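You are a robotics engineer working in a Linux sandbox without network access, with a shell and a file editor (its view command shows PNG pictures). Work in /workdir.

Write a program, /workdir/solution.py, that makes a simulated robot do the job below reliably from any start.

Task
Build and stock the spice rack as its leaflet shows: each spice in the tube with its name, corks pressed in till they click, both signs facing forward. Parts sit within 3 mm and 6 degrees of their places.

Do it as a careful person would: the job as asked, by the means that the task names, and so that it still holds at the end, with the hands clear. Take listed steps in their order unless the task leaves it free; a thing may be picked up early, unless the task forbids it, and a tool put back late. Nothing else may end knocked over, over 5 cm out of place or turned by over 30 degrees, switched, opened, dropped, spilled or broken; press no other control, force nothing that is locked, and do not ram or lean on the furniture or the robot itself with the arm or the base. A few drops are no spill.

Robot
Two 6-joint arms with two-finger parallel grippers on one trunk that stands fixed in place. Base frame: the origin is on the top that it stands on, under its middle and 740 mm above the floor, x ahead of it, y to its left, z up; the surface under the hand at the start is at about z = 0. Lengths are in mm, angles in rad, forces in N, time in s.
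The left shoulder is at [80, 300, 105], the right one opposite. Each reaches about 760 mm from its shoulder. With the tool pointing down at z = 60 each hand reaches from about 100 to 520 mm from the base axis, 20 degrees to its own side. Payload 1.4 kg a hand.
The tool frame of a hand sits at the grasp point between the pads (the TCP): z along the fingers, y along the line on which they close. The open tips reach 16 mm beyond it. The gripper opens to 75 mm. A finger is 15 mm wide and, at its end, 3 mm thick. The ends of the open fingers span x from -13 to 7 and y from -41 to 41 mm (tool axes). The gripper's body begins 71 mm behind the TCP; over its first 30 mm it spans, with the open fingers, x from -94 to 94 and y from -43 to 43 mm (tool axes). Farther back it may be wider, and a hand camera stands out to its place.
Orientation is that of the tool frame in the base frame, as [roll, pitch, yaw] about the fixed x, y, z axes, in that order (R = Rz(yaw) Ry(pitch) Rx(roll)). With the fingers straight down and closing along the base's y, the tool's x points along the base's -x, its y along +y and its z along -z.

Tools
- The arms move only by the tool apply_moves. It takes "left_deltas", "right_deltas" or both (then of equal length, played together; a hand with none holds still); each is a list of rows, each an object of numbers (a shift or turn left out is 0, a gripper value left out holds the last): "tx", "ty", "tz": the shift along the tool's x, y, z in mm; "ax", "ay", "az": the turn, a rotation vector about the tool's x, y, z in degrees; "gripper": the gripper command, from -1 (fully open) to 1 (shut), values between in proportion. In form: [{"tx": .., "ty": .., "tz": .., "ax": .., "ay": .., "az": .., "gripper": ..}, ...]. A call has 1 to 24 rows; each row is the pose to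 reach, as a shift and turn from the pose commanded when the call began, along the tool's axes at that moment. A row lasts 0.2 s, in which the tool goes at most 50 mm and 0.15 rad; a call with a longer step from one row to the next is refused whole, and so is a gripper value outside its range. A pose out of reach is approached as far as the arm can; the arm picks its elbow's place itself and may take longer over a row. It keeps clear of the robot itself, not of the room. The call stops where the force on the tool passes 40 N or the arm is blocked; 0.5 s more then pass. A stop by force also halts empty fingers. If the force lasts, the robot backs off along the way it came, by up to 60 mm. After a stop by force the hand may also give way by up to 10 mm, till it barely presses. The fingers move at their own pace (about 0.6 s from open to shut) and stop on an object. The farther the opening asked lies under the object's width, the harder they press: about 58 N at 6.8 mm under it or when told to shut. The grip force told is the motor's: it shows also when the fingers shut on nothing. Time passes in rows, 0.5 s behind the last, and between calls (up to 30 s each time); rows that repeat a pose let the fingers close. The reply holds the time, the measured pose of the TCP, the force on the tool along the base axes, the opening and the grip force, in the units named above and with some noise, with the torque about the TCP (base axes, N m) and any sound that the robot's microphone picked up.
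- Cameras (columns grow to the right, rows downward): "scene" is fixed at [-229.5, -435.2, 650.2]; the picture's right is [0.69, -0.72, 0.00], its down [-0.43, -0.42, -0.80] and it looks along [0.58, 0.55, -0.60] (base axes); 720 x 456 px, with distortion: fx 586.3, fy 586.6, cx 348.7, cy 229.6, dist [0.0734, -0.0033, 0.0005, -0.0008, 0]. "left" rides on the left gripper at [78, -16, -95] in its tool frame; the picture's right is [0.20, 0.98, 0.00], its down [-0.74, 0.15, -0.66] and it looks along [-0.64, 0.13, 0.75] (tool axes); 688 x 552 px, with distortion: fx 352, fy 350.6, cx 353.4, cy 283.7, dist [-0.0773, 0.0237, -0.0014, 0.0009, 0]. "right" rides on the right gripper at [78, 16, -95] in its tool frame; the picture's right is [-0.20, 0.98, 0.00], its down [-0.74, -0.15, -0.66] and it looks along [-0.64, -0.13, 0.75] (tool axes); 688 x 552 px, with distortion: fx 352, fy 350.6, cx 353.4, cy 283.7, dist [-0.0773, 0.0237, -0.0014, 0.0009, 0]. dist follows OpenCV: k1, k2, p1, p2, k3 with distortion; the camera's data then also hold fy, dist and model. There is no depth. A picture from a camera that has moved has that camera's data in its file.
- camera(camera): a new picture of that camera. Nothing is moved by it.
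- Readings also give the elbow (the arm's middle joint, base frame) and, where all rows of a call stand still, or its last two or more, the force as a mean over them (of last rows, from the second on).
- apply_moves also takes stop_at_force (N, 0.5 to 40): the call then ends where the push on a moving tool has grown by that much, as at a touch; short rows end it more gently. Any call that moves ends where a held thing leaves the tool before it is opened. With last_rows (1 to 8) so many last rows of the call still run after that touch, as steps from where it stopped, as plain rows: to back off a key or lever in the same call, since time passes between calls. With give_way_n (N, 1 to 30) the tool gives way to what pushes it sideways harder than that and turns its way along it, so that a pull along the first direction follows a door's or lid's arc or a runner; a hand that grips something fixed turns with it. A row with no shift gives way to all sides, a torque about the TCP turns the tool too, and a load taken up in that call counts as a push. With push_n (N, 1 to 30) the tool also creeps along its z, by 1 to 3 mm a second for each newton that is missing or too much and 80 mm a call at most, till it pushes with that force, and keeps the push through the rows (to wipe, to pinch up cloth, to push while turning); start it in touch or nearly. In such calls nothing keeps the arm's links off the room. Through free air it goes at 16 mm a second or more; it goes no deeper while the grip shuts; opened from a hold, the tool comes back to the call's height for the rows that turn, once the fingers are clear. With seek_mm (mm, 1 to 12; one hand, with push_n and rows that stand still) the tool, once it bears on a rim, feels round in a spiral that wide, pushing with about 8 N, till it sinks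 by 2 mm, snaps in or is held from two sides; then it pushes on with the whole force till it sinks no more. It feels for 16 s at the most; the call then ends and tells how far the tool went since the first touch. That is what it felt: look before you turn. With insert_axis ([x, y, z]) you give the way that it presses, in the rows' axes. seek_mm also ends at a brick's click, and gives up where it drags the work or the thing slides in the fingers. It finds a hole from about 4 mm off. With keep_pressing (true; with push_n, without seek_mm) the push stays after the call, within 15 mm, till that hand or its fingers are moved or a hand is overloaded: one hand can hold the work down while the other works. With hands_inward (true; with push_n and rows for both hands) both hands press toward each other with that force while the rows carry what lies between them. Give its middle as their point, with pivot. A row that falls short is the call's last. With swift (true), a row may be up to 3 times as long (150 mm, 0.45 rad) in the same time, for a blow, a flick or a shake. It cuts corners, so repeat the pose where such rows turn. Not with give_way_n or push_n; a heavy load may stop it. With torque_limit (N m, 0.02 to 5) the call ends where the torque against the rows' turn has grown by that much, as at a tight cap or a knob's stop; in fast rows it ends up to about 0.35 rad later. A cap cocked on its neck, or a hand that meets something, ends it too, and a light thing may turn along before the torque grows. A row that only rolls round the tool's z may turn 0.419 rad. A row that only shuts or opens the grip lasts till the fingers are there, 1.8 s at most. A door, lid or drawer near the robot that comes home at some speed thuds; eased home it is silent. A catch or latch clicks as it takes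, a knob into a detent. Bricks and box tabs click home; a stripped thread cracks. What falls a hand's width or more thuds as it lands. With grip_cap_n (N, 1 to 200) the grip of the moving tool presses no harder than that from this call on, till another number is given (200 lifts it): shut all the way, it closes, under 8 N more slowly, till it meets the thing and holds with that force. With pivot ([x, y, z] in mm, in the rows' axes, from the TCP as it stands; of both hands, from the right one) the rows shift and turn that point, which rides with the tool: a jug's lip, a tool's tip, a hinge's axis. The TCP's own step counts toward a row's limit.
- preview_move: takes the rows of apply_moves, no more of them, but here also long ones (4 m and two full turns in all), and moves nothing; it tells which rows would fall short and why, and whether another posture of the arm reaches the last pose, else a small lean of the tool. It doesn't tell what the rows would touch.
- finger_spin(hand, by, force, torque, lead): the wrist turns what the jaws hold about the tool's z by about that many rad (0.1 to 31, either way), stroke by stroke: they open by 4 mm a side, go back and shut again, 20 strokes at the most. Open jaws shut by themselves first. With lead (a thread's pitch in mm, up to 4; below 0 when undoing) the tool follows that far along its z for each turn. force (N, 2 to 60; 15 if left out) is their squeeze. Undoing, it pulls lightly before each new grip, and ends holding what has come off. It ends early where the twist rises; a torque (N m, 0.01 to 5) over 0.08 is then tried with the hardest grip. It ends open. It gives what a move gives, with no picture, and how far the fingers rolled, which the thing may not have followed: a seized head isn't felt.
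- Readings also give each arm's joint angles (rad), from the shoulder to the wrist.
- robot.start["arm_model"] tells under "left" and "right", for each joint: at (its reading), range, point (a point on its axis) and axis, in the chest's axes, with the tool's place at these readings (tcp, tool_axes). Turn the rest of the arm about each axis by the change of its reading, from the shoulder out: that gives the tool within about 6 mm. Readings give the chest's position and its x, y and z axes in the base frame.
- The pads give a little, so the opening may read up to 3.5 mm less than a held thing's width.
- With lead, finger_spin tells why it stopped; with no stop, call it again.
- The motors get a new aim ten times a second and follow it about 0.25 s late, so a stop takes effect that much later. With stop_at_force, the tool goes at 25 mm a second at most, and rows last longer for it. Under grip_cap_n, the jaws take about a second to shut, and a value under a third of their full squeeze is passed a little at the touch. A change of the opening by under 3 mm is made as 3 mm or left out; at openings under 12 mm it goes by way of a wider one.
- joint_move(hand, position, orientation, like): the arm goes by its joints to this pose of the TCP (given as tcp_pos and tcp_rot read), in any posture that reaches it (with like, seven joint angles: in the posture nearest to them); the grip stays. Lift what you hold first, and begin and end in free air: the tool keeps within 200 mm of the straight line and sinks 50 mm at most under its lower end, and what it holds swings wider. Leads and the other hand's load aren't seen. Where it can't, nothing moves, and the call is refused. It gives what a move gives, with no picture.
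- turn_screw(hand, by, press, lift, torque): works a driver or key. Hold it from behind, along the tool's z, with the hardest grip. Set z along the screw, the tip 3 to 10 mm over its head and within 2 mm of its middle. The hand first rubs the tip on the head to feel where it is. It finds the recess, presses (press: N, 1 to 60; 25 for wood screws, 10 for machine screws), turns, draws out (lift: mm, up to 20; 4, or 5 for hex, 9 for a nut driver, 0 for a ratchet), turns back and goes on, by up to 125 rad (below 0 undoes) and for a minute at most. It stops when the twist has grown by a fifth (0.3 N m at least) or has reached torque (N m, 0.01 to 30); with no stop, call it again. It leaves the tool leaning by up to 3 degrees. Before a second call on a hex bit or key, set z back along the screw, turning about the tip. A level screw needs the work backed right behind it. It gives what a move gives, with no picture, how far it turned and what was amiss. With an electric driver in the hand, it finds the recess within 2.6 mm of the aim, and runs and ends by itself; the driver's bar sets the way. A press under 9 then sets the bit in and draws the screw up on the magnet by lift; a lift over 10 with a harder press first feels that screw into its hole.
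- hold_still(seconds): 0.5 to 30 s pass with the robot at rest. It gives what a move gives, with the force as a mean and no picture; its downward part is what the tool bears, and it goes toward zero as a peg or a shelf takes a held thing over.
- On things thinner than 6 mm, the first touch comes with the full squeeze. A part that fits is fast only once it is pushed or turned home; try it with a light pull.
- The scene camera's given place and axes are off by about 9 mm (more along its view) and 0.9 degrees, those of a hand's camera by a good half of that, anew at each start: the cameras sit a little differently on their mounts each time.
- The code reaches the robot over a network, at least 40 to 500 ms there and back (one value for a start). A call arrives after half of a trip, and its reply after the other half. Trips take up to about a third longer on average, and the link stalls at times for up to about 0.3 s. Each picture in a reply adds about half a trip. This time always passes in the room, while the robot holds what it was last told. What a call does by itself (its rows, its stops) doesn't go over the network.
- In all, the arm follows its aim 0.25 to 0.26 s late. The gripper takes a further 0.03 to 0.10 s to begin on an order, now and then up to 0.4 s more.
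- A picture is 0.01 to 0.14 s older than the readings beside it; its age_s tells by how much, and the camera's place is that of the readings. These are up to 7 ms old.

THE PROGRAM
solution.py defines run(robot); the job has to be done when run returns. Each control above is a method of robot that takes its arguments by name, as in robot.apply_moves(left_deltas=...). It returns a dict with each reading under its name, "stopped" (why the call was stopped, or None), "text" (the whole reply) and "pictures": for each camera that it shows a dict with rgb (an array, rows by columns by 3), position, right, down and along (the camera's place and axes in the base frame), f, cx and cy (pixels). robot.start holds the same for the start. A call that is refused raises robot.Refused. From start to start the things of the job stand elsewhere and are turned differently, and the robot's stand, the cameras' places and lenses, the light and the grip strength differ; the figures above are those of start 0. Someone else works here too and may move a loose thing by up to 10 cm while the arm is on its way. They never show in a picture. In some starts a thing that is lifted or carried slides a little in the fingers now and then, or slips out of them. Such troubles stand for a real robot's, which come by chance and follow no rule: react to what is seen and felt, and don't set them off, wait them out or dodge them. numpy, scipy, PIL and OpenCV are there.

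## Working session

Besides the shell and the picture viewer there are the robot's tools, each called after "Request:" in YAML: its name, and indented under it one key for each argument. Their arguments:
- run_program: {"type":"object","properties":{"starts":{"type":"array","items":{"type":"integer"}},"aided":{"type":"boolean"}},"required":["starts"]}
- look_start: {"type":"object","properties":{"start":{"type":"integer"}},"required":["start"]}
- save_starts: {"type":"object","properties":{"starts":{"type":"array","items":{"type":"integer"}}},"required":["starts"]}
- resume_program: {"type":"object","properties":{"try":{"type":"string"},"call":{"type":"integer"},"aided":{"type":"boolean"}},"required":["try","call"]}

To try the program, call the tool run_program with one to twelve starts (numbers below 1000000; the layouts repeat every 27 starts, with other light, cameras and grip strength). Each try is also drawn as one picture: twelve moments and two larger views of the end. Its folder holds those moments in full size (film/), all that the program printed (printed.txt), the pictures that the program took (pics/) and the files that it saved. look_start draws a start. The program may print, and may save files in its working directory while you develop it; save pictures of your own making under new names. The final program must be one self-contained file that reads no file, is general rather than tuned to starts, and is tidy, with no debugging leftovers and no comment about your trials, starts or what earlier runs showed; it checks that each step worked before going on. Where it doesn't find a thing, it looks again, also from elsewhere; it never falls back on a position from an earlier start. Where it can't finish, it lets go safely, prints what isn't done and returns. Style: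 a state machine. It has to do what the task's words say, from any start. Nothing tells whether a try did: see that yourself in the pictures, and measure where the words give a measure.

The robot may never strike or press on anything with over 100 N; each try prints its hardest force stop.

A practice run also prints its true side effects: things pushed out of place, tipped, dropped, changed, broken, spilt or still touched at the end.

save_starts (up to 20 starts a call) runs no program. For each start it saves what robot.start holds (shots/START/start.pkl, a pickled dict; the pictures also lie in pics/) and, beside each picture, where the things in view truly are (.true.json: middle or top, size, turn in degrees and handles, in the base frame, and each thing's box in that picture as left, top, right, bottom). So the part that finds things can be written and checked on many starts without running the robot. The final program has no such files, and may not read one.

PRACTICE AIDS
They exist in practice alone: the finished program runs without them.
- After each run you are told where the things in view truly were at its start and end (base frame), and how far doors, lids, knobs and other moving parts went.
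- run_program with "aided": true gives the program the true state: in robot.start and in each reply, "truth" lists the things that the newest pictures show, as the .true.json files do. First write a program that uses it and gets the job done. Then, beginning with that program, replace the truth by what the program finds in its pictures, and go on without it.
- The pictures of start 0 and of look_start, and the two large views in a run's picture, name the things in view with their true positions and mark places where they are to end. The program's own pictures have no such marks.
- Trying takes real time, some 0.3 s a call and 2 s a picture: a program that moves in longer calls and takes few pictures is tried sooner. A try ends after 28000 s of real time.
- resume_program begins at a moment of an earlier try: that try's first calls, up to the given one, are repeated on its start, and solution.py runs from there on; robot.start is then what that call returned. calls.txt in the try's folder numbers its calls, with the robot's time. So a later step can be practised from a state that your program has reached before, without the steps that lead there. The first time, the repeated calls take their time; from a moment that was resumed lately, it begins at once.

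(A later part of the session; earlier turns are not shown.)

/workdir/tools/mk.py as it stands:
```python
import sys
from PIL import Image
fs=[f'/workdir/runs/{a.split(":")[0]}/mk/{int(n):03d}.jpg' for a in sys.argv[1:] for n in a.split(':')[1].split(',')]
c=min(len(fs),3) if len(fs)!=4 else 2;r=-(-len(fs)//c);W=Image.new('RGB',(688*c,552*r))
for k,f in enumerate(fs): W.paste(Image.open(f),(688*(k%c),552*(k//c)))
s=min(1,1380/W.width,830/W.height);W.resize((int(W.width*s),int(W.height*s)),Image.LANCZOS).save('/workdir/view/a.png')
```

```bash
cd /workdir && cat lib/80_plan.py
```

```text
# ---------------------------------------------------------------------------------------------
# Planning
# ---------------------------------------------------------------------------------------------

ROOMY = 25.0
LINK_RADIUS = 38.0
HOVER = 7.0
RELEASE_PLAY = 6.0
LOOSE_GAP = 14.0
AWKWARD = 9.0
PARKING_SWING = 50.0
JOINT_LEVER = np.array([450, 400, 400, 300, 300, 150])


@functools.cache
def fixtures():
    """The feet of the arms and the post between them."""
    feet = [Thing("arm foot", Shape([cylinder(90, 0, 150), box(72, 200, 0, 20)]), pose(None, shoulder(hand) * [1, 1, 0]))
            for hand in SIDE]
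    return (*feet, Thing("post", Shape([cylinder(124, 0, 55), cylinder(80, 0, 400)]), pose(None, -12 * X)))


def parking(hand):
    return inverse(hand, polar_pose(hand, PARKING_SWING * SIDE[hand], 220, 260, 35))


@functools.cache
def other_arm(hand):
    """The room that the other arm takes up while it is parked."""
    frame = pose(rot_z(-PARKING_SWING * SIDE[hand] * DEG), shoulder(hand) * [1, -1, 0])
    return Thing("parked arm", Shape([box(530, 140, 150, 560, 65)]), frame)


def clearance(points, things, limit=ROOMY):
    """How near the points come to the things, up to a limit."""
    low, high = points.min(0), points.max(0)
    for thing in things:
        middle = thing.middle()
        if math.dist(middle, np.minimum(np.maximum(middle, low), high)) < thing.shape.radius + limit:
            limit = min(limit, thing.shape.distance((points - thing.T[:3, 3]) @ thing.T[:3, :3]).min())
    return limit


class Posture:
    """Where an arm's hand, its links and its load are at given joint angles."""

    def __init__(self, arm, q, gap, load=None):
        self.q = q
        self.T = arm.calibration.tool(q)
        self.hand = apply(self.T, hand_cloud(arm.hand, round(gap)))
        self.points = self.hand if load is None else np.vstack([self.hand, apply(self.T, load)])
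        self.joints = np.array([frame[:3, 3] for frame in links(arm.hand, q)[:5]])
        self.lowest = self.points[:, 2].min()
        self.neighbour = other_arm(arm.hand)

    def clearance(self, things):
        """How near they come to the things and to the table, which the fingertips may nearly touch."""
        things = (*things, self.neighbour)
        bones = np.vstack([np.linspace(*self.joints[2:4], 9), self.joints[4]])
        tips = self.lowest + 8 * (self.lowest > -3)
        table = min(tips, self.hand[2 * len(FINGER_PIECES[0]):, 2].min(), bones[:, 2].min() - LINK_RADIUS)
        return min(clearance(self.points, things), clearance(bones, things, ROOMY + LINK_RADIUS) - LINK_RADIUS, table)

    def berth(self):
        """How near the hand and its load come to the axes of their own arm's foot and upper link."""
        foot, start, elbow = self.joints[:3]
        share = np.clip((self.points - start) @ (elbow - start) / UPPER_ARM ** 2, 0, 1)
        upper = norm(self.points - start - share[:, None] * (elbow - start)).min()
        return min(upper + 15, norm((self.points - foot)[self.points[:, 2] < 150, :2]).min(initial=math.inf))


def elbow_room(q):
    """How far the joints are from their ends, and the elbow from being stretched."""
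    return min(joint_room(q), q[2] - 0.45)


def count_near(q, others):
    return sum(np.abs(q - other).max() < 5 * DEG for other in others)


def stroke_cost(arm, A, B, gap, things):
    """How awkward it is for the hand to go straight from one pose to another; without bound if it can't."""
    ends = []
    for P in (A, B):
        q = inverse(arm.hand, P)
        q = None if q is None or elbow_room(q) < -4 * DEG else arm.calibration.angles(P)
        if q is None or elbow_room(q) < 1.5 * DEG or count_near(q, arm.barred):
            return math.inf
        ends.append(q)
    clear, berth = ROOMY, math.inf
    for q in np.linspace(*ends, 2 + int(norm(B[:3, 3] - A[:3, 3]) / 25)):
        posture = Posture(arm, q, gap)
        clear, berth = min(clear, posture.clearance(things)), min(berth, posture.berth())
        if clear < 1.5 or berth < 40:
            return math.inf
    return (3 * math.exp(-min(map(elbow_room, ends)) / (3 * DEG)) + 2 * max(0.0, 1.0 - ends[0][2])
            + 0.3 * np.abs(ends[0][4:]).sum() + 8 * math.exp(-clear / 5) + max(0.0, 100 - berth) / 12
            + 5 * sum(count_near(q, arm.shunned) for q in ends))


@dataclass
class Hold:
    """An arm with a grip on a part at a pose.

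    The part comes and goes by rise, leaning by lean at the top; the empty hand comes and goes by way of back.
    nudge and cant put the part a little off the pose, in its own frame, while it is feeling for its seat.
    """
    arm: Arm
    grip: Grip
    T: np.ndarray
    rise: float
    lean: float = 0.0
    back: np.ndarray = None
    cost: float = math.inf
    nudge: tuple = (0.0, 0.0, 0.0)
    cant: float = 0.0

    def tool(self, height=0.0):
        """The tool's pose while the part is so high over its place."""
        R = rot_x(self.lean * max(height, 0) / self.rise) @ rot_y(self.cant)
        return shifted(self.T @ pose(R, self.nudge), height * Z) @ self.grip.tool

    def part_pose(self):
        """Where the held part is now."""
        return self.arm.T @ inv(self.grip.tool)

    def height(self):
        """How high the held part is over its place."""
        return self.part_pose()[2, 3] - self.T[2, 3]

    def foot(self):
        """The foot of the held part, in tool axes."""
        return inv(self.grip.tool)[:3, 3]

    def outside(self):
        return shifted(self.tool(), self.back)

    def allowed(self):
        """Whether the robot agrees to those of its poses that lie near its own body."""
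        poses = (self.tool(), self.tool(self.rise), self.outside())
        postures = [Posture(self.arm, self.arm.angles(T), self.grip.opening) for T in poses]
        return all(self.arm.can_reach(p.q) for p in postures if p.berth() < 115 or clearance(p.hand, fixtures()) < 20)

    def rate(self, opening, things):
        """Chooses the empty hand's way and sets the cost."""
        tool = self.tool()
        lift = stroke_cost(self.arm, tool, self.tool(self.rise), self.grip.width, things) + abs(self.lean) / (4 * DEG)
        for n, way in enumerate(self.grip.exits):
            back = tool[:3, :3] @ way
            if self.cost > lift + 0.5 * n and back[2] > -5:
                cost = max(lift, stroke_cost(self.arm, tool, shifted(tool, back), opening, things)) + 0.2 * n
                if cost < self.cost:
                    self.cost, self.back = cost, back


class Site:
    """A pose at which a part is taken or, given a rise, left. It knows the best hold for each arm and grip."""

    def __init__(self, part, T, things, rise=None):
        self.T, self.things = T, things
        self.placing = rise is not None
        self.rise = rise if self.placing else self.way_out(part.shape)
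        self.poses, self.leans = part.kind.alike(T), part.kind.leans
        self.holds = {}

    def way_out(self, shape):
        """How far a part has to be lifted to be free of what is around it."""
        heights = range(20, 130, 6)
        return next((h for h in heights if clearance(apply(self.T, shape.cloud) + h * Z, self.things) > 6), heights[0])

    def usable(self, pairs):
        return pairs

    def hold(self, arm, grip):
        if (arm, grip) not in self.holds:
            holds = [Hold(arm, grip, T, self.rise, lean) for T in self.poses for lean in self.leans]
            for hold in holds:
                hold.rate(grip.width + 2 * RELEASE_PLAY if self.placing else grip.opening, self.things)
            self.holds[arm, grip] = min(holds, key=lambda hold: hold.cost)
        return self.holds[arm, grip]


class InHand:
    """Stands in for the site of a part that is held already."""

    def __init__(self, hold):
        self.held = replace(hold, cost=0.0)

    def usable(self, pairs):
        """The present arm and grip, if they belong with these."""
        arm, grip = self.held.arm, self.held.grip
        belongs = any(other is arm and alike.tool[:3, 1] @ grip.tool[:3, 1] > 0.5 for other, alike in pairs)
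        return [(arm, grip)] if belongs else []

    def hold(self, *_):
        return self.held


@dataclass
class Leg:
    """One trip of a part in one grip."""
    pick: Hold
    place: Hold
    cost: float


def best_leg(start, end, pairs):
    """The best of the arms and grips to go from one site to another, or None."""
    best = None
    for arm, grip in sorted(start.usable(pairs), key=lambda pair: pair[1].cost):
        bound = best.cost if best else math.inf
        cost = grip.cost
        for site in (start, end):
            if cost < bound:
                cost += site.hold(arm, grip).cost
        if cost < bound:
            best = Leg(start.hold(arm, grip), end.hold(arm, grip), cost)
    return best


def stations(part, things, away_from=()):
    """Free sites on the table where a part can be put down; first those with room, and away from some points."""
    rng = np.random.default_rng(0)
    rests = part.kind.rests or (STANDING,)
    found = []
    for x, y in grid(range(140, 420, 28), range(-380, 620, 28)):
        T = pose(rot_z(rng.uniform(0, 2 * math.pi)), (x, y, 0)) @ rests[rng.integers(len(rests))]
        luck = rng.uniform(0, 25)
        if 170 < min(math.dist((x, y), shoulder(hand)[:2]) for hand in SIDE) < 420:
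            room = clearance(apply(T, part.shape.cloud), things, 60)
            apart = min([250] + [math.dist((x, y), point[:2]) for point in away_from])
            if room > 14:
                found.append((room + luck + 0.4 * apart, T))
    return [Site(part, T, things, 20) for _, T in sorted(found, key=lambda f: -f[0])[:90]]


def grip_families(arms, kind):
    """Sets of arms and grips that can follow one another. A part that can't stand alone stays between the fingers."""
    if kind.rests:
        return [list(itertools.product(arms, kind.grips))]
    return [[(arm, grip) for grip in kind.grips if side * grip.tool[1, 1] > 0] for arm in arms for side in (-1, 1)]


def regrip_way(old, new, things):
    """Joint angles that take loosened fingers from one hold on a standing sign to another; or None."""
    way = []
    for share in np.linspace(0, 1, 13)[1:]:
        tool = between(old.grip.tool, new.grip.tool, share)
        while palm_clearance(old.grip.shape, tool) < 8:
            tool = tool @ pose(None, -2 * Z)
        T = old.T @ tool
        if old.grip.shape.distance(apply(tool, 8 * Z)) > 0 or stroke_cost(old.arm, T, T, LOOSE_GAP, things) == math.inf:
            return None
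        way.append(old.arm.angles(T))
    return way


def trip_cost(legs):
    return sum(leg.cost for leg in legs) + sum(2 if stands_upright(leg.pick.T) else 5 for leg in legs[1:])


def plan_trip(arms, part, start, end, things):
    """The legs that take a part from one site to another, by way of the table if need be; or None."""
    direct = best_leg(start, end, list(itertools.product(arms, part.kind.grips)))
    if direct and direct.cost < AWKWARD:
        return [direct]

    def joined(*legs):
        fine = all(legs) and (part.kind.rests or all(regrip_way(a.place, b.pick, things) for a, b in zip(legs, legs[1:])))
        return [list(legs)] if fine else []

    trips = joined(direct)
    spots = stations(part, things)
    for pairs in grip_families(arms, part.kind):
        firsts, lasts = ([pair for pair in site.usable(pairs) if site.hold(*pair).cost < math.inf] for site in (start, end))
        reached, leading = [], []
        for n, station in enumerate(spots if firsts and lasts else ()):
            first, last = best_leg(start, station, firsts), best_leg(station, end, lasts)
            reached += [(first, station)] if first else []
            leading += [(last, station)] if last else []
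            trips += joined(first, last)
            if trips and n >= max(10, 8 * min(map(trip_cost, trips)) - 70):
                break
        for (first, one), (last, other) in itertools.product(reached[:6], leading[:6]) if not trips else ():
            trips += joined(first, best_leg(one, other, pairs), last)
    return min(trips, key=trip_cost, default=None)


def plan_aside(arms, part, start, things, away_from):
    """The one leg that puts a part down somewhere on the table, as a list; or None."""
    pairs = [pair for pair in start.usable(list(itertools.product(arms, part.kind.grips))) if start.hold(*pair).cost < math.inf]
    legs = (best_leg(start, station, pairs) for station in stations(part, things, away_from))
    legs = list(itertools.islice(filter(None, legs), 4))
    return [min(legs, key=lambda leg: leg.cost + 3 * (not stands_upright(leg.place.T)))] if legs else None


def raised(arm, q):
    """Joint angles at which the hand is higher than at q, nearer to its arm and leaning more."""
    T = arm.calibration.tool(q)
    out = rot_z(q[0]) @ X
    for step in grid([25, 60, 110, 170], [-60, 0, 22, 45, 100], [0, 14, 35]):
        yield arm.calibration.angles(drawn_back(T, out, *step))


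def overhead(arm, a, b):
    """Joint angles high over the table on the way from a to b."""
    for share, out, height, tilt in grid([0, 0.5, 1], [220, 300], [220, 300], [30, 55]):
        q = (a + share * (b - a)) / DEG
        yield arm.calibration.angles(polar_pose(arm.hand, q[0], out, height, tilt, q[5]))


def route(arm, goal, things, load=None):
    """Joint angles to go through, ending at the goal; or None. The way is as high and as roomy as can be had."""
    ends = [Posture(arm, q, arm.gap, load) for q in (arm.q, goal)]
    tight = [(end.clearance(things), end.berth()) for end in ends]

    def free(q, room, floor):
        """Near its ends, the way may be as tight as they are."""
        posture = Posture(arm, q, arm.gap, load)
        berth = 95
        for end, (end_room, end_berth) in zip(ends, tight):
            away = posture.T[:3, 3] - end.T[:3, 3]
            room = min(room, end_room - 2 + 0.15 * norm(away))
            floor = min(floor, end.lowest - 4 + 0.4 * norm(away[:2]))
            berth = min(berth, end_berth - 4 + 0.1 * norm(away))
        return posture.lowest >= floor and posture.berth() >= berth and posture.clearance(things) >= room

    def length(a, b):
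        return np.abs(b - a) @ JOINT_LEVER

    def open_between(a, b, *needs):
        n = math.ceil(length(a, b) / 25)
        return all(free(a + (b - a) * k / n, *needs) for k in sorted(range(1, n), key=lambda k: k % 4))

    vias = [q for q in (*raised(arm, arm.q), *raised(arm, goal), *overhead(arm, arm.q, goal))
            if q is not None and elbow_room(q) > 2 * DEG]
    for needs in ((20, 115), (20, 0), (9, 0), (4, 0)):
        nodes = [arm.q, goal] + [q for q in vias if free(q, *needs)]
        queue, done = [(0.0, 0.0, [0])], set()
        for _ in range(500):
            while queue and queue[0][2][-1] in done:
                heapq.heappop(queue)
            if not queue:
                break
            _, cost, way = heapq.heappop(queue)
            here = nodes[way[-1]]
            if len(way) > 1 and not open_between(nodes[way[-2]], here, *needs):
                continue
            if way[-1] == 1:
                return [nodes[n] for n in way[1:]]
            done.add(way[-1])
            for n, there in enumerate(nodes):
                so_far = cost + length(here, there) + 60
                heapq.heappush(queue, (so_far + 1.3 * length(there, goal) + 60 * (n != 1), so_far, way + [n]))
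    return None


@functools.cache
def lookouts(hand):
    """Joint angles from which an arm can look down on the table."""
    tried = np.random.default_rng(0).uniform((-105, 150, 170, 0, -110, -35), (105, 540, 330, 70, 110, 35), (2000, 6))
    found = (inverse(hand, polar_pose(hand, *numbers)) for numbers in tried)
    return [q for q in found if q is not None and elbow_room(q) > 5 * DEG]


def view_worth(picture, points, things=()):
    """How well a picture shows each point, from 0 to 1."""
    return in_sight(picture, points, things) * np.clip(1.8 - norm(points - picture.T[:3, 3]) / 330, 0, 1)


def choose_lookouts(arms, points, weights, things, count, load=None):
    """Arms and joint angles from which the weighted points are best seen, in a handy order."""
    options = [(arm, q) for arm in arms for q in lookouts(arm.hand)]
    worth = np.array([view_worth(arm.view(q), points) for arm, q in options])
    checked, chosen = set(), []
    while len(chosen) < count and (gain := worth @ weights).max() > 0:
        n = gain.argmax()
        arm, q = options[n]
        if n in checked:
            chosen.append((arm, q))
            weights = weights * (1 - 0.5 * worth[n])
            worth[n] = 0
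        else:
            checked.add(n)
            posture = Posture(arm, q, arm.gap, load)
            free = posture.lowest > 125 and posture.berth() > 115 and posture.clearance(things) >= ROOMY
            worth[n] = view_worth(arm.view(q), points, things) if free else 0
    return sorted(chosen, key=lambda option: (option[0].hand, option[1][0]))
```

```bash
cd /workdir && cat lib/60_parts.py lib/65_find.py
```

```text
# ---------------------------------------------------------------------------------------------
# The parts of the job
# ---------------------------------------------------------------------------------------------

STANDING = np.eye(4)


@dataclass(eq=False)
class Grip:
    """A way to hold a part: the tool's pose in the part's frame."""
    shape: Shape
    tool: np.ndarray
    width: float
    opening: float
    cost: float
    give: float = 4.5
    exit_angles: tuple = (0, 30, -30, 60, -60, 85, -85)

    def fits(self, gap):
        """Whether the shut fingers stand as far apart as they would on the part."""
        return self.holds(gap) and self.width - self.give < gap < self.width + 2.5

    def holds(self, gap):
        """Whether there is anything between the shut fingers."""
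        return gap > min(self.width / 3, 4)

    def as_taken(self, tool):
        """The grip that comes of shutting at this pose: the pads centre the part and square it up."""
        x, _, z, _, tilt, _ = untwist(inv(self.tool) @ tool)
        return replace(self, tool=self.tool @ twist([x, 0, z, 0, tilt, 0]))

    def exits(self):
        """The straight moves that take the fingers off the part, in tool axes."""
        found = []
        for way in (rot_y(angle * DEG) @ -Z for angle in self.exit_angles):
            for distance in range(40, 125, 5):
                tool = self.tool @ pose(None, distance * way)
                if palm_clearance(self.shape, tool) < 8:
                    break
                if self.shape.distance(apply(tool, np.vstack(FINGER_PIECES[:2]))).min() > 10:
                    found.append(distance * way)
                    break
        return found


def make_grip(shape, point, heading, tilt, width, cost, floor=-math.inf, play=9.0, depth=14.0):
    """A grip on a point that lies so deep between the fingers, which reach no lower than floor."""
    R = rot_z(heading * DEG) @ rot_y(math.pi - tilt * DEG)
    T = pose(R, point - R @ [-2, 0, 16 - depth])
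    T[2, 3] += max(0.0, floor - apply(T, FINGER_PIECES[0])[:, 2].min())
    return Grip(shape, T, width, min(OPEN, width + 2 * play), cost)


def leaning_grips(shape, point, heading, tilts, best_tilt, width, **options):
    return [make_grip(shape, point, heading, tilt, width, abs(tilt - best_tilt) / 25, **options) for tilt in tilts]


def fallen(shape):
    """The pose of a thing that has fallen over about its y."""
    return pose(rot_y(90 * DEG), (-shape.height / 2, 0, shape.solids[0].half[0]))


def fallen_grips(shape, height, width):
    """Grips on a fallen thing at so far from its foot. Those that lean towards its top can stand it up again."""
    rest = fallen(shape)
    grips = (make_grip(shape, apply(rest, height * Z), heading, tilt * side, width, 2.5 + abs(tilt - 28) / 25, 0, depth=8)
             for (heading, side), tilt in itertools.product(((0, -1), (180, 1)), range(0, 43, 7)))
    return [replace(grip, tool=inv(rest) @ grip.tool) for grip in grips]


def palm_clearance(shape, tool):
    """How near the palm comes to a part between the fingers."""
    return shape.distance(apply(tool, PALM_SECTION)).min()


def header_grips():
    """Grips by the faces, from above or from a side, each with the fingers as far in as the palm allows."""
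    grips = []
    for heading, tilt, off in itertools.product((0, 180), range(-60, 101, 10), (0, 15, 30)):
        places = ((side * off, 0, z) for z in range(95, 165, 5) for side in (1, -1))
        tried = (make_grip(HEADER, p, heading, tilt, 3, off / 15 + abs(tilt) / 40, play=11) for p in places)
        grips += itertools.islice((grip for grip in tried if palm_clearance(HEADER, grip.tool) > 10), 1)
    return grips


@dataclass(eq=False)
class Kind:
    """How a sort of part is handled."""
    shape: Shape
    grips: list
    turns: int                      # in how many turns about its z it looks alike
    entry: float = 0.0              # how far over its seat it meets the rim
    pushes: tuple = ()              # the forces that are tried to seat it
    drop: float = 0.0               # how far over its seat it is let go
    squeeze: float = 200.0          # the most that it bears
    rests: tuple = (STANDING,)      # the poses in which it can stay on the table
    reversible: bool = False        # whether its two ends are alike
    leans: tuple = (0.0,)           # how it may lean on its way into a slot or out of one
    cant: float = 0.0               # by how much one corner is lowered to find a slot
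    tint_play: float = 0.35         # how far off its tint may look

    def alike(self, T):
        poses = [T @ pose(rot_z(2 * math.pi * k / self.turns)) for k in range(self.turns)]
        if self.reversible and abs(T[2, 2]) < 0.7:
            poses += [P @ pose(rot_x(math.pi), self.shape.height * Z) for P in poses]
        return poses


def rolling_kind(shape, grips, height, **options):
    """The kind of a round part, which is taken so far from its foot if it has fallen over."""
    return Kind(shape, grips + fallen_grips(shape, height, grips[0].width), 24, rests=(STANDING, fallen(shape)), **options)


def stick_kind(shape):
    floor = shape.height - 20
    grips = leaning_grips(shape, (floor + 12) * Z, 0, range(0, 71, 7), 20, 12, floor=floor, play=11)
    return rolling_kind(shape, grips, floor + 9, entry=101, drop=104 - floor, reversible=True)


def base_grips():
    """Grips on a wall between two sockets, with a finger in each."""
    grips = (make_grip(BASE, (x, side * (tilt / 6 - 2.5), 15), 90 * side, tilt, 33, abs(tilt) / 10, 12.5, play=7, depth=2)
             for x, side, tilt in itertools.product((-26, 26), (-1, 1), (-8, 0, 8)))
    return [replace(grip, give=11, exit_angles=(0,)) for grip in grips]


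BASE_KIND = Kind(BASE, base_grips(), 1)
UPRIGHT_KIND = Kind(UPRIGHT, leaning_grips(UPRIGHT, 48 * Z, 90, range(0, 50, 7), 20, 12, floor=20, play=10)
                    + fallen_grips(UPRIGHT, 49, 46), 2, 11, (12,), rests=(STANDING, fallen(UPRIGHT)), reversible=True)
RAIL_KIND = Kind(RAIL, leaning_grips(RAIL, 6 * Z, 0, range(-14, 43, 7), 5, 48, floor=2, play=11, depth=7), 2, 12, (12,))
TUBE_KIND = rolling_kind(TUBE, leaning_grips(TUBE, 91 * Z, 0, range(0, 71, 7), 20, 28, floor=77), 90,
                         entry=72, pushes=(5,), tint_play=0.55)
CORK_KIND = rolling_kind(CORK, leaning_grips(CORK, 19 * Z, 0, range(0, 50, 7), 14, 30, floor=11.5, depth=7), 18,
                         entry=10.5, pushes=(12, 20, 26, 32), tint_play=0.2)
BARK_KIND, PODS_KIND, STALK_KIND = map(stick_kind, (BARK, PODS, STALK))
PRICE_KIND = Kind(PRICE, leaning_grips(PRICE, (0, -5, 31), 90, range(40, 61, 5), 50, 60, floor=18), 1, 12, (3,),
                  squeeze=10, rests=(), cant=6 * DEG)
HEADER_KIND = Kind(HEADER, header_grips(), 1, 12, (4,), rests=(), leans=(0.0, 5 * DEG, -5 * DEG), cant=3.5 * DEG)


@dataclass(eq=False)
class Thing:
    name: str
    shape: Shape
    T: np.ndarray = None
    last_place: np.ndarray = None

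    def middle(self):
        return apply(self.T, self.shape.middle)

    def lose(self):
        self.last_place, self.T = self.middle(), None


class Part(Thing):
    """A part of the kit. Its seat is given in the frame of the base, and its host is the part that it goes into.

    It is put in once the hand has seated it, and fitted once it has also been seen there.
    """

    def __init__(self, name, kind, step, tint, seat=ORIGIN, host=None):
        super().__init__(name, kind.shape)
        self.kind, self.step, self.tint, self.host = kind, step, np.array(tint), host
        self.seat = pose(None, seat)
        self.put_in = self.fitted = False


class Stand(Thing):
    """A block in which parts wait. It has places for them by their steps."""

    def __init__(self, name, shape, places):
        super().__init__(name, shape)
        self.places = places


def kit():
    """The parts, with their steps in the leaflet and their tints."""
    base = Part("rack base", BASE_KIND, 1, (-0.54, -0.94))
    uprights = [Part(f"{side} upright", UPRIGHT_KIND, 2, (-0.50, -1.01), (x, 0, 11), base)
                for side, x in (("left", -MORTISE_X), ("right", MORTISE_X))]
    rail = Part("top rail", RAIL_KIND, 3, (-0.39, -0.76), (0, 0, 70), base)
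    bands = {"red": (-0.64, -1.01), "blue": (0.03, 0.21), "green": (0.08, -0.47)}
    tubes = [Part(f"{colour} tube", TUBE_KIND, 4, tint, (x, 0, 10), rail) for (colour, tint), x in zip(bands.items(), SOCKET_X)]
    sticks = (("cinnamon", BARK_KIND, (-0.51, -0.97)), ("vanilla", PODS_KIND, (-0.29, -0.69)), ("lemongrass", STALK_KIND, (-0.11, -0.76)))
    spices = [Part(name, kind, 5, tint, tube.seat[:3, 3] + 4 * Z, tube) for (name, kind, tint), tube in zip(sticks, tubes)]
    corks = [Part(f"cork of the {tube.name}", CORK_KIND, 6, (-0.31, -0.76), tube.seat[:3, 3] + 94.5 * Z, tube) for tube in tubes]
    signs = [Part("price sign", PRICE_KIND, 7, (-0.28, -0.90), (0, -SLOT_Y, 10), base),
             Part("header sign", HEADER_KIND, 7.5, (-0.17, -0.42), (0, SLOT_Y, 10), base)]
    return [base, *uprights, rail, *tubes, *spices, *corks, *signs]


def stands():
    return [Stand("card stand", CARD_STAND, {2: [(-28, -5, 6), (28, -5, 6)], 7: [(0, -72, 5)], 7.5: [(0, 69, 5)]}),
            Stand("filling stand", FILLING_STAND, {step: [(x, y, 5) for y in (-90, 0, 90)] for step, x in ((4, -30), (5, 30))})]

# ---------------------------------------------------------------------------------------------
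# Finding things
# ---------------------------------------------------------------------------------------------

CELL = 2.5


class Overview:
    """What a set of pictures shows of a patch of the table, in level layers."""

    def __init__(self, pictures, low, high):
        self.pictures = pictures
        self.low = np.array(low, float)
        self.xy = np.stack(np.meshgrid(*(np.arange(a, b, CELL) for a, b in zip(low, high))), -1).astype(np.float32)
        self.layers = {}

    def views(self, z):
        """Each picture laid on the level at that height, with a weight for each cell."""
        points = self.points(z)
        for picture in self.pictures:
            uv = picture.project(points).astype(np.float32)
            weight = picture.shows(uv) * np.clip(2.5 - norm(points - picture.T[:3, 3]) / 300, 0, 1)
            if weight.any():
                soft = cv2.GaussianBlur(picture.rgb, (0, 0), 1.1).astype(np.float32)
                yield cv2.remap(soft, uv, None, cv2.INTER_LINEAR), cv2.erode(weight.astype(np.float32), None)

    def edges(self, z):
        """For each orientation, how well the pictures agree on an edge at that height, in hundredths."""
        if z not in self.layers:
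            total, count = np.zeros((ORIENTATIONS, *self.xy.shape[:2]), np.float32), 0.5
            for image, weight in self.views(z):
                total += edge_maps(image, 0.05) * weight
                count = count + weight
            self.layers[z] = np.rint([e - cv2.GaussianBlur(e, (0, 0), 3) for e in 100 * total / count]).astype(np.int8)
        return self.layers[z]

    def points(self, z):
        return np.dstack([self.xy, np.full(self.xy.shape[:2], z, np.float32)])

    def likeness(self, z):
        """How alike the pictures' patterns are at that height."""
        total = squares = weights = pairs = 0
        for image, weight in self.views(z):
            pattern = cv2.log(image + 20)
            pattern -= cv2.GaussianBlur(pattern, (0, 0), 2)
            power = cv2.transform(pattern * pattern, np.ones((1, 3)))
            gain = weight / np.sqrt(cv2.GaussianBlur(power, (0, 0), 2) + 0.04 ** 2)
            total, squares = total + pattern * gain[..., None], squares + power * gain ** 2
            weights, pairs = weights + weight, pairs + 2 * weights * weight
        return cv2.GaussianBlur(((total ** 2).sum(2) - squares) / (pairs + 6), (0, 0), 1.5)

    def heights(self):
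        """The height of whatever stands on the table, where it is clear; elsewhere zero."""
        levels = np.arange(0, 151, 6, dtype=np.uint8)
        likeness = np.array([self.likeness(z) for z in levels])
        height = levels[likeness.argmax(0)]
        even = cv2.absdiff(height, cv2.medianBlur(height, 5)) <= 6
        patches, _ = ndimage.label(even & (height > 6) & (likeness.max(0) > np.maximum(0.27, likeness[0] + 0.1)))
        return height * ((patches > 0) & (np.bincount(patches.ravel())[patches] >= 30))

    def matches(self, edges, turns, count, known):
        """The best places for level edge samples that known things leave free, as scores and poses on the table."""
        edges = edges[np.abs(edges[:, 5]) < 0.4]
        edges = edges[::len(edges) // 150 + 1]
        reach = norm(edges[:, :2]).max()
        pad = int(reach / CELL) + 2
        heights = 3 * np.rint(edges[:, 2] / 3)
        layers = {z: np.pad(self.edges(z), ((0, 0), (pad, pad), (pad, pad))) for z in set(heights)}
        h, w = self.xy.shape[:2]
        best, best_angle = np.zeros((h, w), np.int16), np.zeros((h, w))
        for angle in np.arange(0, 2 * math.pi / turns, 1.4 * CELL / reach):
            cells = np.rint(edges[:, :3] @ rot_z(angle).T / CELL).astype(int) + pad
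            ks = np.rint((np.arctan2(edges[:, 4], edges[:, 3]) + angle) * ORIENTATIONS / math.pi).astype(int) % ORIENTATIONS
            score = np.zeros_like(best)
            for (i, j, _), k, z in zip(cells, ks, heights):
                score += layers[z][k, j:j + h, i:i + w]
            best_angle[score > best] = angle
            best = np.maximum(best, score)
        peaks = np.argwhere((best == ndimage.maximum_filter(best, 9)) & (best > 0))
        for thing in known:
            peaks = peaks[thing.shape.distance(apply(inv(thing.T), self.points(5)[tuple(peaks.T)])) > 7]
        peaks = peaks[np.argsort(-best[tuple(peaks.T)])[:count]]
        return [(int(best[j, i]), pose(rot_z(best_angle[j, i]), (*self.xy[j, i], 0))) for j, i in peaks]


def best_views(pictures, shape, T, others, count=6):
    """The pictures of one hand that show most of a thing, and from nearest."""
    points = apply(T, shape.cloud[::len(shape.cloud) // 30 + 1])
    near = [p for p in pictures if p.shows(p.project(points)).any()]
    worth = {p: in_sight(p, points, others).mean() ** 2 / norm(p.T[:3, 3] - points.mean(0)) for p in near}
    good = sorted((p for p in near if worth[p] > 0.2 * max(worth.values())), key=worth.get, reverse=True)
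    return max(([p for p in good if p.hand == hand][:count] for hand in SIDE), key=lambda ps: sum(map(worth.get, ps[:3])))


def tint_at(pictures, shape, T, others, points=None):
    """The median colour of a thing's skin, as the logarithms of green and of blue over red."""
    points = shape.skin if points is None else points
    colours = [np.ones((1, 3))]
    for p in pictures:
        near_side = apply(T, points[~shape.blocks(apply(inv(T), p.T[:3, 3]), points, -0.05)])
        colours.append(sample(p.smooth(), p.project(near_side[in_sight(p, near_side, others)])))
    colour = np.log(np.vstack(colours) + 8)
    return np.median(colour[:, 1:] - colour[:, :1], 0)


@dataclass
class Sighting:
    T: np.ndarray
    middle: np.ndarray
    support: float
    in_view: bool
    tint: np.ndarray


def distinct(sightings):
    """The best sighting of each thing, the clearest first."""
    best = sorted(sightings, key=lambda seen: -seen.support)
    return [seen for n, seen in enumerate(best) if all(norm(seen.middle - other.middle) > 25 for other in best[:n])]


def stands_upright(T):
    return abs(T[2, 2]) > 0.99


def examine(pictures, shape, T, others, reach=3.0, rise=0.7):
    """Fits a thing that rests within about reach of a pose, and about rise of its height."""
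    views = best_views(pictures, shape, T, others)
    level = pose(None, apply(T, shape.middle))
    turning = 0 if shape.round and stands_upright(T) else reach / shape.radius
    T, fit = locate(views, shape, T, np.array([reach, reach, rise, 0, 0, turning]), others, (6, 3), level)
    support = fit.support * min(1.0, fit.count / 60)
    return Sighting(T, apply(T, shape.middle), support, fit.count >= 60, tint_at(views, shape, T, others))


def from_above(shape, rest):
    """The edge samples of a thing at rest, as seen from high over it."""
    edges = shape.outline(apply(inv(rest), 1e4 * Z + X))
    return np.c_[apply(rest, edges[:, :3]), edges[:, 3:] @ rest[:3, :3].T]


def find_leaflets(points, known):
    """The leaflets that lean back behind the work, as slabs through the features of their print."""
    points = points[(points[:, 2] > 25) & (norm(points[:, :2]) < 1100)]
    for thing in known:
        points = points[thing.shape.distance(apply(inv(thing.T), points)) > 15]
    slabs = []
    while (plane := best_plane(points, unit([-1, 0, 0.6]), 17 * DEG, 1.5)) is not None:
        off = np.abs(points @ plane[:3] - plane[3])
        on, points = points[off < 2.5], points[off > 4]
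        side = unit(np.cross(Z, plane[:3]))
        frame = pose(np.c_[side, -plane[:3], np.cross(plane[:3], side)], X * plane[3] / plane[0])
        on = apply(inv(frame), on)
        on = on[np.argsort(on[:, 0])]
        for run in np.split(on, np.flatnonzero(np.diff(on[:, 0]) > 90) + 1):
            if len(run) >= 15 and np.ptp(run[:, 2]) > 60:
                slab = box(np.ptp(run[:, 0]) + 90, 12, 0, max(run[:, 2].max() + 50, 330), run[[0, -1], 0].mean(), 5)
                slabs.append(Thing("leaflet", Shape([slab]), frame))
    return slabs


class Clutter:
    """Whatever else stands on the table, as a field of distances. It serves in place of a shape."""
    STEP = 2 * CELL

    def __init__(self, low, heights):
        heights = ndimage.maximum_filter(heights, 3)[::2, ::2].T
        self.low = np.r_[low, 0]
        free = (heights[:, :, None] == 0) | (heights[:, :, None] + 3 < np.arange(0, 221, self.STEP))
        free[0, 0, 0] = False
        self.field = (ndimage.distance_transform_edt(free) * self.STEP).astype(np.float32)
        self.middle = self.low + self.STEP * np.array(free.shape) / 2
        self.radius = norm(self.middle - self.low)

    def distance(self, points):
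        cells = np.clip((points - self.low) / self.STEP + 0.5, 0, np.array(self.field.shape) - 1).astype(int)
        return self.field[tuple(np.moveaxis(cells, -1, 0))]

    def hides(self, eye, points):
        return np.any([self.distance(points + share * (eye - points)) == 0 for share in np.linspace(0.08, 0.7, 12)], 0)
```

```bash
cd /workdir && python tools/mk.py 019_start45:515,520 019_start47:510,518 && cat src/wrap.py && ls runs | tail -12 && df -h /workdir | tail -1
```

```text
# ======================= dev wrapper =======================
import re, pickle, time, os, traceback, sys, resource
np.set_printoptions(precision=1,suppress=True,linewidth=200)
LOGF=open('trace.txt','w');TRUTH={};NC=[0];ST={'t':0,'n':0};t00=time.time()
def L(*a): print(*[np.round(x,2) if isinstance(x,(float,np.floating)) else x for x in a],file=LOGF,flush=True)
def err(T,G): return np.r_[T[:3,3]-G[:3,3],np.degrees(turn_vector(T[:3,:3]@G[:3,:3].T))]
class Rec:
    def __init__(s,r): s.r=r; s.start=r.start; s.Refused=r.Refused
    def __getattr__(s,n):
        def f(**k):
            NC[0]+=1
            try: o=getattr(s.r,n)(**k)
            except s.Refused as e: L('   REFUSED',n,e);raise
            if 't' in o: ST['t']=o['t']
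            if o.get('stopped'): L('   STOPPED',NC[0],o['stopped'])
            if o.get('heard'): L('   heard',NC[0],o['heard'],sys._getframe(3).f_locals.get('force',''))
            if 'short by' in o.get('text','') and (n!='preview_move' or 'no clear' in o['text']): L('   short',n,NC[0],re.search('.{0,60}short by.{0,60}',o['text'])[0])
            if n=='camera':
                ST['n']+=1;ST['truth']=o.get('truth')
                pickle.dump({k:v for k,v in o['pictures'][k['camera']].items() if k!='rgb'}|{'truth':o.get('truth')},open('pd/%03d.pkl'%NC[0],'wb'))
            return o
        return f
_locate=locate;_widely=locate_widely;QUIET=[False];SHOT=[0]
def locate(pictures,shape,T,spread,others,slacks=(),frame=None):
    R,f=_locate(pictures,shape,T,spread,others,slacks,frame);f.spread=spread
    if sys._getframe(1).f_code.co_name!='locate_widely': mark(pictures,shape,R,f,others,sys._getframe(1))
    return R,f
def locate_widely(picture,shape,T,spreads,others,frame,slacks=(6,3)):
    R,f=_widely(picture,shape,T,spreads,others,frame,slacks);mark([picture],shape,R,f,others,sys._getframe(1));return R,f
def mark(pictures,shape,R,f,others,fr):
    if QUIET[0]: return
    who=fr.f_code.co_name
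    L('    %-12s sup %.2f n %3d'%(who+(':'+fr.f_locals['part'].name if who=='judge' else ''),f.support,f.count),f.x*f.spread*[1,1,1,57.3,57.3,57.3],'w%g'%f.spread[0])
    for p in pictures[-1:]:
        if not hasattr(p,'marks'): p.marks=[]
        p.marks.append(p.project(apply(R,visible_edges(p,shape,R,others)[:,:3])))
_picture=Arm.picture
def flush_marks(arm):
    p=arm.last_picture
    if p is not None and hasattr(p,'marks'):
        im=p.rgb[...,::-1].copy()
        for uv,c in zip(p.marks,itertools.cycle([(0,255,0),(255,0,255),(0,255,255),(255,255,0)])):
            for u,v in uv: cv2.circle(im,(int(u*16),int(v*16)),10,c,-1,cv2.LINE_AA,4)
        cv2.imwrite('mk/%03d.jpg'%p.call,im[::-1,::-1]);del p.marks
def picture(arm):
    flush_marks(arm);p=_picture(arm);p.call=NC[0]
    pickle.dump((arm.hand,arm.gap),open('pd/%03d.gap'%NC[0],'wb'))
    if not QUIET[0]: L('   pic',NC[0])
    return p
Arm.picture=picture
class Abort(BaseException): pass
LIMIT=[10,1100]
def wrap_state(name):
    f=getattr(Job,name)
    def g(self):
        if ST.get('tr',0)>LIMIT[0] or NC[0]>LIMIT[1] or os.path.exists('/workdir/STOP'): raise Abort('dev limit')
        QUIET[0]=name in('survey','search','wake')
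        if name not in('choose','insert','withdraw','press'): L(name.upper(),'#%d t%d r%d'%(NC[0],ST['t'],time.time()-t00),getattr(self.wanted if name=='search' else self.part,'name',''),
           *([self.part.T[:3,3]] if name=='reach' else [self.pecks] if name=='aim' else []))
        if name=='choose':
            pickle.dump(([(a.calibration.__dict__,a.q,a.aim,a.bias) for a in self.arms],[(t.T,getattr(t,'fitted',0),t.last_place) for t in self.bench.parts+self.bench.stands],[(t.shape.solids[0].centre,t.shape.solids[0].half,t.T) for t in self.bench.scenery[3:]]),open('pd/%03d.state'%NC[0],'wb'))
        try: return f(self)
        except (Trouble,self.arm.robot.Refused) as e: L('  TROUBLE',e);ST['tr']=ST.get('tr',0)+1;raise
        except Exception as e: L('  TROUBLE BUG',traceback.format_exc());raise Abort(traceback.format_exc()[-400:])
    setattr(Job,name,g)
for s in State:
    if s is not State.DONE: wrap_state(s.name.lower())
def after(cls,name,say):
    f=getattr(cls,name)
    def g(self,*a,**k):
        r=f(self,*a,**k);say(self,r,*a,**k);return r
    setattr(cls,name,g)
def rel(j): return err(j.hold.part_pose(),j.hold.T)
after(Job,'sink',lambda j,r,h,*a:L('   sink',h,r,rel(j),np.array(j.hold.nudge)[:2]))
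after(Bench,'tube_sway',lambda b,r,*a:L('   sway',r))
after(Bench,'lean',lambda b,r,*a:L('   lean',r/DEG))
after(Job,'press',lambda j,r:L('   pressed',rel(j)))
after(Arm,'open_to',lambda a,r,g:sys._getframe(2).f_code.co_name=='balance' and L('   balanced',rel(sys._getframe(2).f_locals['self'])))
after(Arm,'shut',lambda a,r,s:L('   gap',a.gap))
after(Bench,'assign',lambda b,r,ps,ss:ps and L('   sightings',ps[0].name,' '.join('%d@%d,%d,%d(%d,%d)'%(100*s.support,*s.T[:3,3],*(100*s.tint)) for s in ss)))
after(Job,'plan',lambda j,r,p,*a,**k:L('   plan',p.name,'NONE' if not r else '|'.join('%s%d(%.1f,%.1f)'%(l.pick.arm.hand[0],math.degrees(math.acos(-l.place.tool()[2,2])),l.pick.cost,l.place.cost) for l in r),'cpu%d'%time.process_time()))
_follow=Arm.follow
def follow(arm,way,pace=.8):
    _follow(arm,way,pace)
    e=np.degrees(arm.q-arm.aim)
    if np.abs(e).max()>1.5: L('   follow lag',e)
Arm.follow=follow
NAMES={'rack base':'rack base','rack upright':'upright','top rail':'rail','red-labelled tube':'red tube','blue-labelled tube':'blue tube','green-labelled tube':'green tube','long cinnamon bark':'cinnamon','vanilla pod bundle':'vanilla','lemongrass stalk':'lemongrass','cork stopper':'cork','header sign':'header sign','price sign':'price sign'}
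def run(robot):
    for d in('pd','mk'): os.makedirs(d,exist_ok=True)
    robot=Rec(robot);job=Job(robot)
    if "HOOK" in globals():
        try: HOOK(job)
        except SystemExit: return
    try: job.run()
    except Abort as e: print('ABORT',e)
    for a in job.arms: flush_marks(a)
    L('END t%d r%d cpu%d mem%d calls%d'%(ST['t'],time.time()-t00,time.process_time(),resource.getrusage(0).ru_maxrss/1024,NC[0]))
018_start0
018_start1
019_start28
019_start29
019_start33
019_start45
019_start46
019_start47
019_start49
019_start52
019_start53
020_start0
/dev/vda        252G  6.1G   76G   8% /
```

View /workdir/view/a.png

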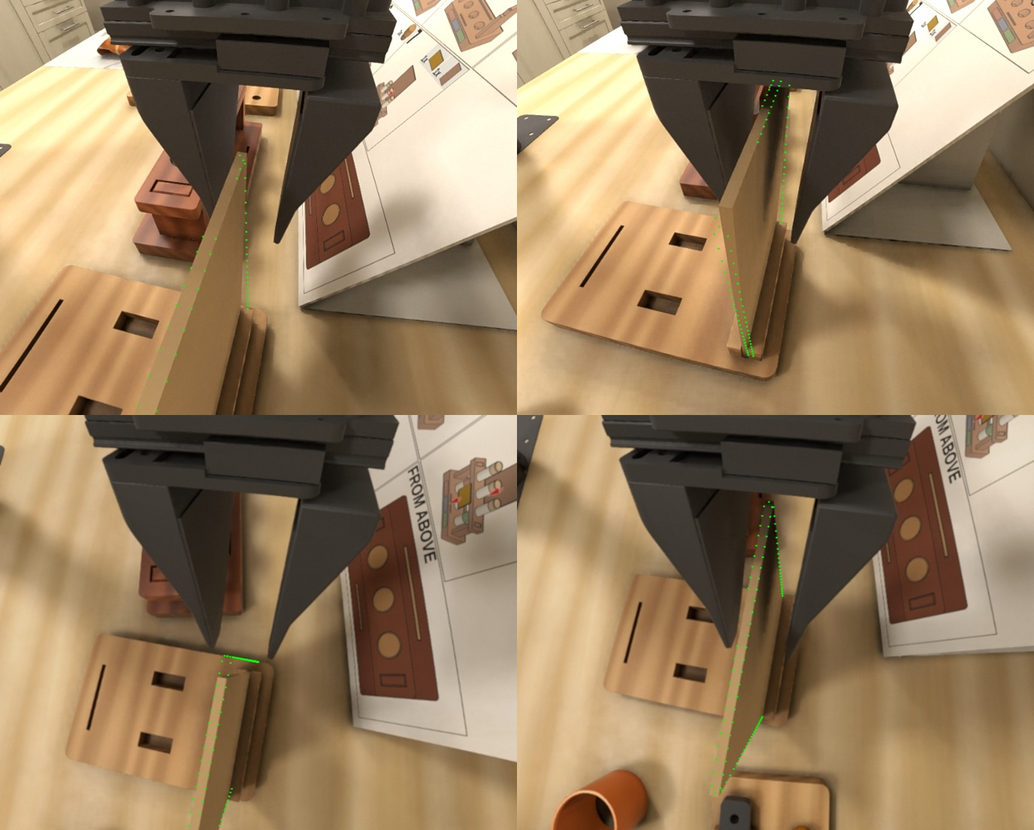

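```bash
cd /workdir && cat lib/40_vision.py
```

```text
# ---------------------------------------------------------------------------------------------
# Pictures and edge fitting
# ---------------------------------------------------------------------------------------------

ORIENTATIONS = 8


def told_pose(data):
    u, _, v = np.linalg.svd(np.c_[data["right"], data["down"], data["along"]])
    return pose(u @ v, data["position"])


def sample(image, uv):
    uv = np.asarray(uv, np.float32)
    flat = uv.reshape(-1, 2)
    padded = np.resize(np.r_[flat, np.zeros((1, 2), np.float32)], (len(flat) // 512 + 1, 512, 2))
    out = cv2.remap(image, padded, None, cv2.INTER_LINEAR, borderMode=cv2.BORDER_REPLICATE)
    return out.reshape((-1,) + image.shape[2:])[:len(flat)].reshape(uv.shape[:-1] + image.shape[2:])


def edge_maps(image, contrast):
    """For each orientation, how clear an edge runs through each pixel, from 0 to 1."""
    gx, gy = (cv2.Sobel(image, -1, *d, scale=1 / 8) for d in ((1, 0), (0, 1)))
    xx, xy, yy = (cv2.transform(a * b, np.ones((1, 3))) for a, b in ((gx, gx), (gx, gy), (gy, gy)))
    level = contrast * (cv2.transform(image, np.full((1, 3), 1 / 3)) + 30)
    angles = np.arange(ORIENTATIONS) * math.pi / ORIENTATIONS
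    across = [np.sqrt(np.abs(float(s * s) * xx - float(2 * s * c) * xy + float(c * c) * yy))
              for s, c in zip(np.sin(angles), np.cos(angles))]
    e = np.stack([np.maximum(across[k] - 1.5 * across[k - ORIENTATIONS // 2], 0) / level for k in range(ORIENTATIONS)]) ** 2
    return e / (1 + e)


class Picture:
    """A picture from a hand camera, with the joint angles and the opening that it was taken at."""

    def __init__(self, data, calibration, gap):
        self.rgb = np.ascontiguousarray(data["rgb"], np.uint8)
        self.focal = np.array([data["f"], data.get("fy", data["f"])], float)
        self.centre = np.array([data["cx"], data["cy"]], float)
        self.dist = np.array(data.get("dist", np.zeros(5)), float)
        self.calibration = calibration
        self.hand = calibration.hand
        self.gap = gap
        self.q = inverse(self.hand, told_pose(data) @ inv(calibration.told_mount))
        self.T = calibration.camera(self.q)
        self.clear = None

    @functools.lru_cache(7)
    def smooth(self):
        return cv2.GaussianBlur(self.rgb.astype(np.float32), (0, 0), 0.8)

    def pixels(self, c):
        """The pixels of points given in the camera's frame."""
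        n = np.clip(c[..., :2] / np.maximum(c[..., 2:], 1.0), -3, 3)
        x, y = n[..., 0], n[..., 1]
        k1, k2, p1, p2, k3 = self.dist
        r2 = x * x + y * y
        gain = 1 + r2 * (k1 + r2 * (k2 + r2 * k3))
        bent = np.stack([x * gain + 2 * p1 * x * y + p2 * (r2 + 2 * x * x),
                         y * gain + 2 * p2 * x * y + p1 * (r2 + 2 * y * y)], -1)
        return np.where(c[..., 2:] > 1.0, bent * self.focal + self.centre, -1e3)

    def project(self, points):
        return self.pixels((points - self.T[:3, 3]) @ self.T[:3, :3])

    def rays(self, uv):
        K = np.array([[self.focal[0], 0, self.centre[0]], [0, self.focal[1], self.centre[1]], [0, 0, 1]])
        return cv2.undistortPoints(np.asarray(uv, float)[:, None], K, self.dist)[:, 0]

    def index(self, uv):
        h, w = self.rgb.shape[:2]
        return np.clip(uv[..., 1] + 0.5, 0, h - 1).astype(int), np.clip(uv[..., 0] + 0.5, 0, w - 1).astype(int)

    def clear_mask(self):
        """Where the picture isn't covered by the hand that took it."""
        if self.clear is None:
            covered = np.zeros(self.rgb.shape[:2], np.uint8)
            for piece in fingers(self.gap) + list(PALM_PIECES):
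                uv = self.pixels(apply(inv(self.calibration.mount), piece))
                cv2.fillConvexPoly(covered, cv2.convexHull(np.rint(uv[uv[:, 0] != -1e3]).astype(np.int32)), 1)
            covered[[0, -1]] = covered[:, [0, -1]] = 1
            self.clear = cv2.dilate(covered, np.ones((9, 9), np.uint8)) == 0
        return self.clear

    def shows(self, uv):
        return self.clear_mask()[self.index(uv)]

    @functools.lru_cache(14)
    def edge_strength(self, slack):
        """For each orientation, how clear an edge runs within so many pixels, from 0 to 255."""
        disc = cv2.getStructuringElement(cv2.MORPH_ELLIPSE, (2 * slack + 1, 2 * slack + 1))
        return np.stack([cv2.GaussianBlur(cv2.dilate((255 * e).astype(np.uint8), disc), (0, 0), 0.3 + slack / 2)
                         for e in edge_maps(self.smooth(), 0.03)])

    def edge_score(self, c, along, slack):
        """How clear the edges are at samples that are given in the camera's frame."""
        uv = self.pixels(c)
        d = along[..., :2] * c[..., 2:] - c[..., :2] * along[..., 2:]
        k = np.rint(np.arctan2(d[..., 1], d[..., 0]) * ORIENTATIONS / math.pi).astype(int) % ORIENTATIONS
        return self.edge_strength(slack)[(k, *self.index(uv))] / 255.0, uv

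    def nearest_edges(self, uv, normal, reach):
        """For each pixel: the offset along its normal of the best edge near it, and that edge's weight."""
        d = np.arange(-reach - 1.5, reach + 1.6, 0.5)
        sideways = np.array([-1.5, 0, 1.5])[:, None, None, None] * (normal[:, ::-1] * [1, -1])[:, None]
        profile = sample(self.smooth(), uv[:, None] + d[:, None] * normal[:, None] + sideways).mean(0)
        slope = norm(profile[:, 4:] - profile[:, :-4]) / (0.04 * (profile[:, 2:-2].mean(2) + 30))
        left, mid, right = slope[:, :-2], slope[:, 1:-1], slope[:, 2:]
        d = d[3:-3]
        merit = np.where((mid >= left) & (mid > right), mid / (mid + 4), 0) * np.exp(-(d / reach) ** 2)
        best = np.arange(len(uv)), merit.argmax(1)
        bend = np.minimum(left[best] - 2 * mid[best] + right[best], -1e-6)
        offset = d[best[1]] + np.clip(0.25 * (left[best] - right[best]) / bend, -0.25, 0.25)
        return offset, np.where(merit[best] > 0, mid[best] ** 2 / (mid[best] ** 2 + 1), 0)


@dataclass
class Fit:
    x: np.ndarray
    support: float
    count: int
    information: np.ndarray


def edge_terms(picture, edges, to_camera, x, reach):
    """The misses of edge samples in pixels, their weights and their slopes with respect to x."""
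    T = to_camera(x)
    uv = picture.pixels(apply(T, edges[:, :3]))
    tangent = unit(picture.pixels(apply(T, edges[:, :3] + 0.1 * edges[:, 3:6])) - uv)
    normal = tangent[:, ::-1] * [1, -1]
    slopes = [((picture.pixels(apply(to_camera(x + 1e-4 * e), edges[:, :3])) - uv) * normal).sum(1) / 1e-4
              for e in np.eye(len(x))]
    return *picture.nearest_edges(uv, normal, reach), np.array(slopes).T


def fit_edges(views, x, reaches=(4, 3, 2, 2), mean=0.0):
    """Fits x, in units of its prior's spread, to views given as (picture, edges, x -> pose in the camera)."""
    views = [view for view in views if len(view[1])]
    if not views:
        return Fit(x, 0.0, 0, np.eye(len(x)))
    for reach in reaches:
        miss, weight, J = map(np.concatenate, zip(*(edge_terms(*view, x, reach) for view in views)))
        step = np.zeros(len(x))
        for _ in range(6):
            w = 0.5 * weight / (1 + ((miss - J @ step) / (0.35 * reach)) ** 2) ** 2
            H = (J.T * w) @ J + np.eye(len(x))
            step = np.linalg.solve(H, J.T @ (w * miss) - (x - mean))
        x = x + step
    return Fit(x, float(np.mean(weight * np.exp(-((miss - J @ step) / 1.2) ** 2))), len(miss), H)


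def search_edges(views, size, slacks, tries=600):
    """A random search for the x of fit_edges, which narrows round by round."""
    rng = np.random.default_rng(size)
    views = [view for view in views if len(view[1])]
    mean, cov, best = np.zeros(size), 1.5 * np.eye(size), np.zeros(size)
    for slack in slacks:
        xs = np.vstack([best, rng.multivariate_normal(mean, cov, tries)])
        score = -0.3 * (xs ** 2).sum(1)
        for picture, edges, to_camera in views:
            few = edges[::len(edges) // 120 + 1]
            Ts = np.array([to_camera(x) for x in xs])
            R = Ts[:, :3, :3].transpose(0, 2, 1)
            score += picture.edge_score(few[:, :3] @ R + Ts[:, None, :3, 3], few[:, 3:6] @ R, slack)[0].sum(1)
        elite = xs[np.argsort(-score)[:tries // 25]]
        best, mean, cov = elite[0], elite.mean(0), 1.5 * np.cov(elite.T) + 0.03 * cov
    return best


def in_sight(picture, points, others):
    """Which points the picture shows, with neither the hand nor one of the other things in the way."""
    eye = picture.T[:3, 3]
    seen = picture.shows(picture.project(points))
    for other in others:
        if seen.any():
            into = inv(other.T)
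            seen &= ~other.shape.hides(apply(into, eye), apply(into, points))
    return seen


def visible_edges(picture, shape, T, others):
    edges = shape.outline(apply(inv(T), picture.T[:3, 3]))
    return edges[in_sight(picture, apply(T, edges[:, :3]), others)]


def locate(pictures, shape, T, spread, others, slacks=(), frame=None):
    """Refines a pose, whose six spreads apply in its own frame or in the given one. Returns it with its fit."""
    frame = T if frame is None else frame
    rest = inv(frame) @ T

    def at(x):
        return frame @ twist(x * spread) @ rest

    def views(x):
        return [(p, visible_edges(p, shape, at(x), others), lambda x, into=inv(p.T): into @ at(x)) for p in pictures]

    x = search_edges(views(np.zeros(6)), 6, slacks, 300) if slacks else np.zeros(6)
    fit = fit_edges(views(fit_edges(views(x), x, (5, 3)).x), x, (4, 3, 2, 2))
    return at(fit.x), fit


def locate_widely(picture, shape, T, spreads, others, frame, slacks=(6, 3)):
    """Like locate, with ever wider spreads (in mm and degrees). A wider one has to fit clearly better to win."""
    best = None
    for spread in spreads:
        found = locate([picture], shape, T, np.multiply(spread, [1, 1, 1, DEG, DEG, DEG]), others, slacks, frame)
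        if best is None or found[1].support > best[1].support + 0.1:
            best = found
        if best[1].support > 0.75:
            break
        slacks = (slacks[0] + 4, *slacks)
    return best
```

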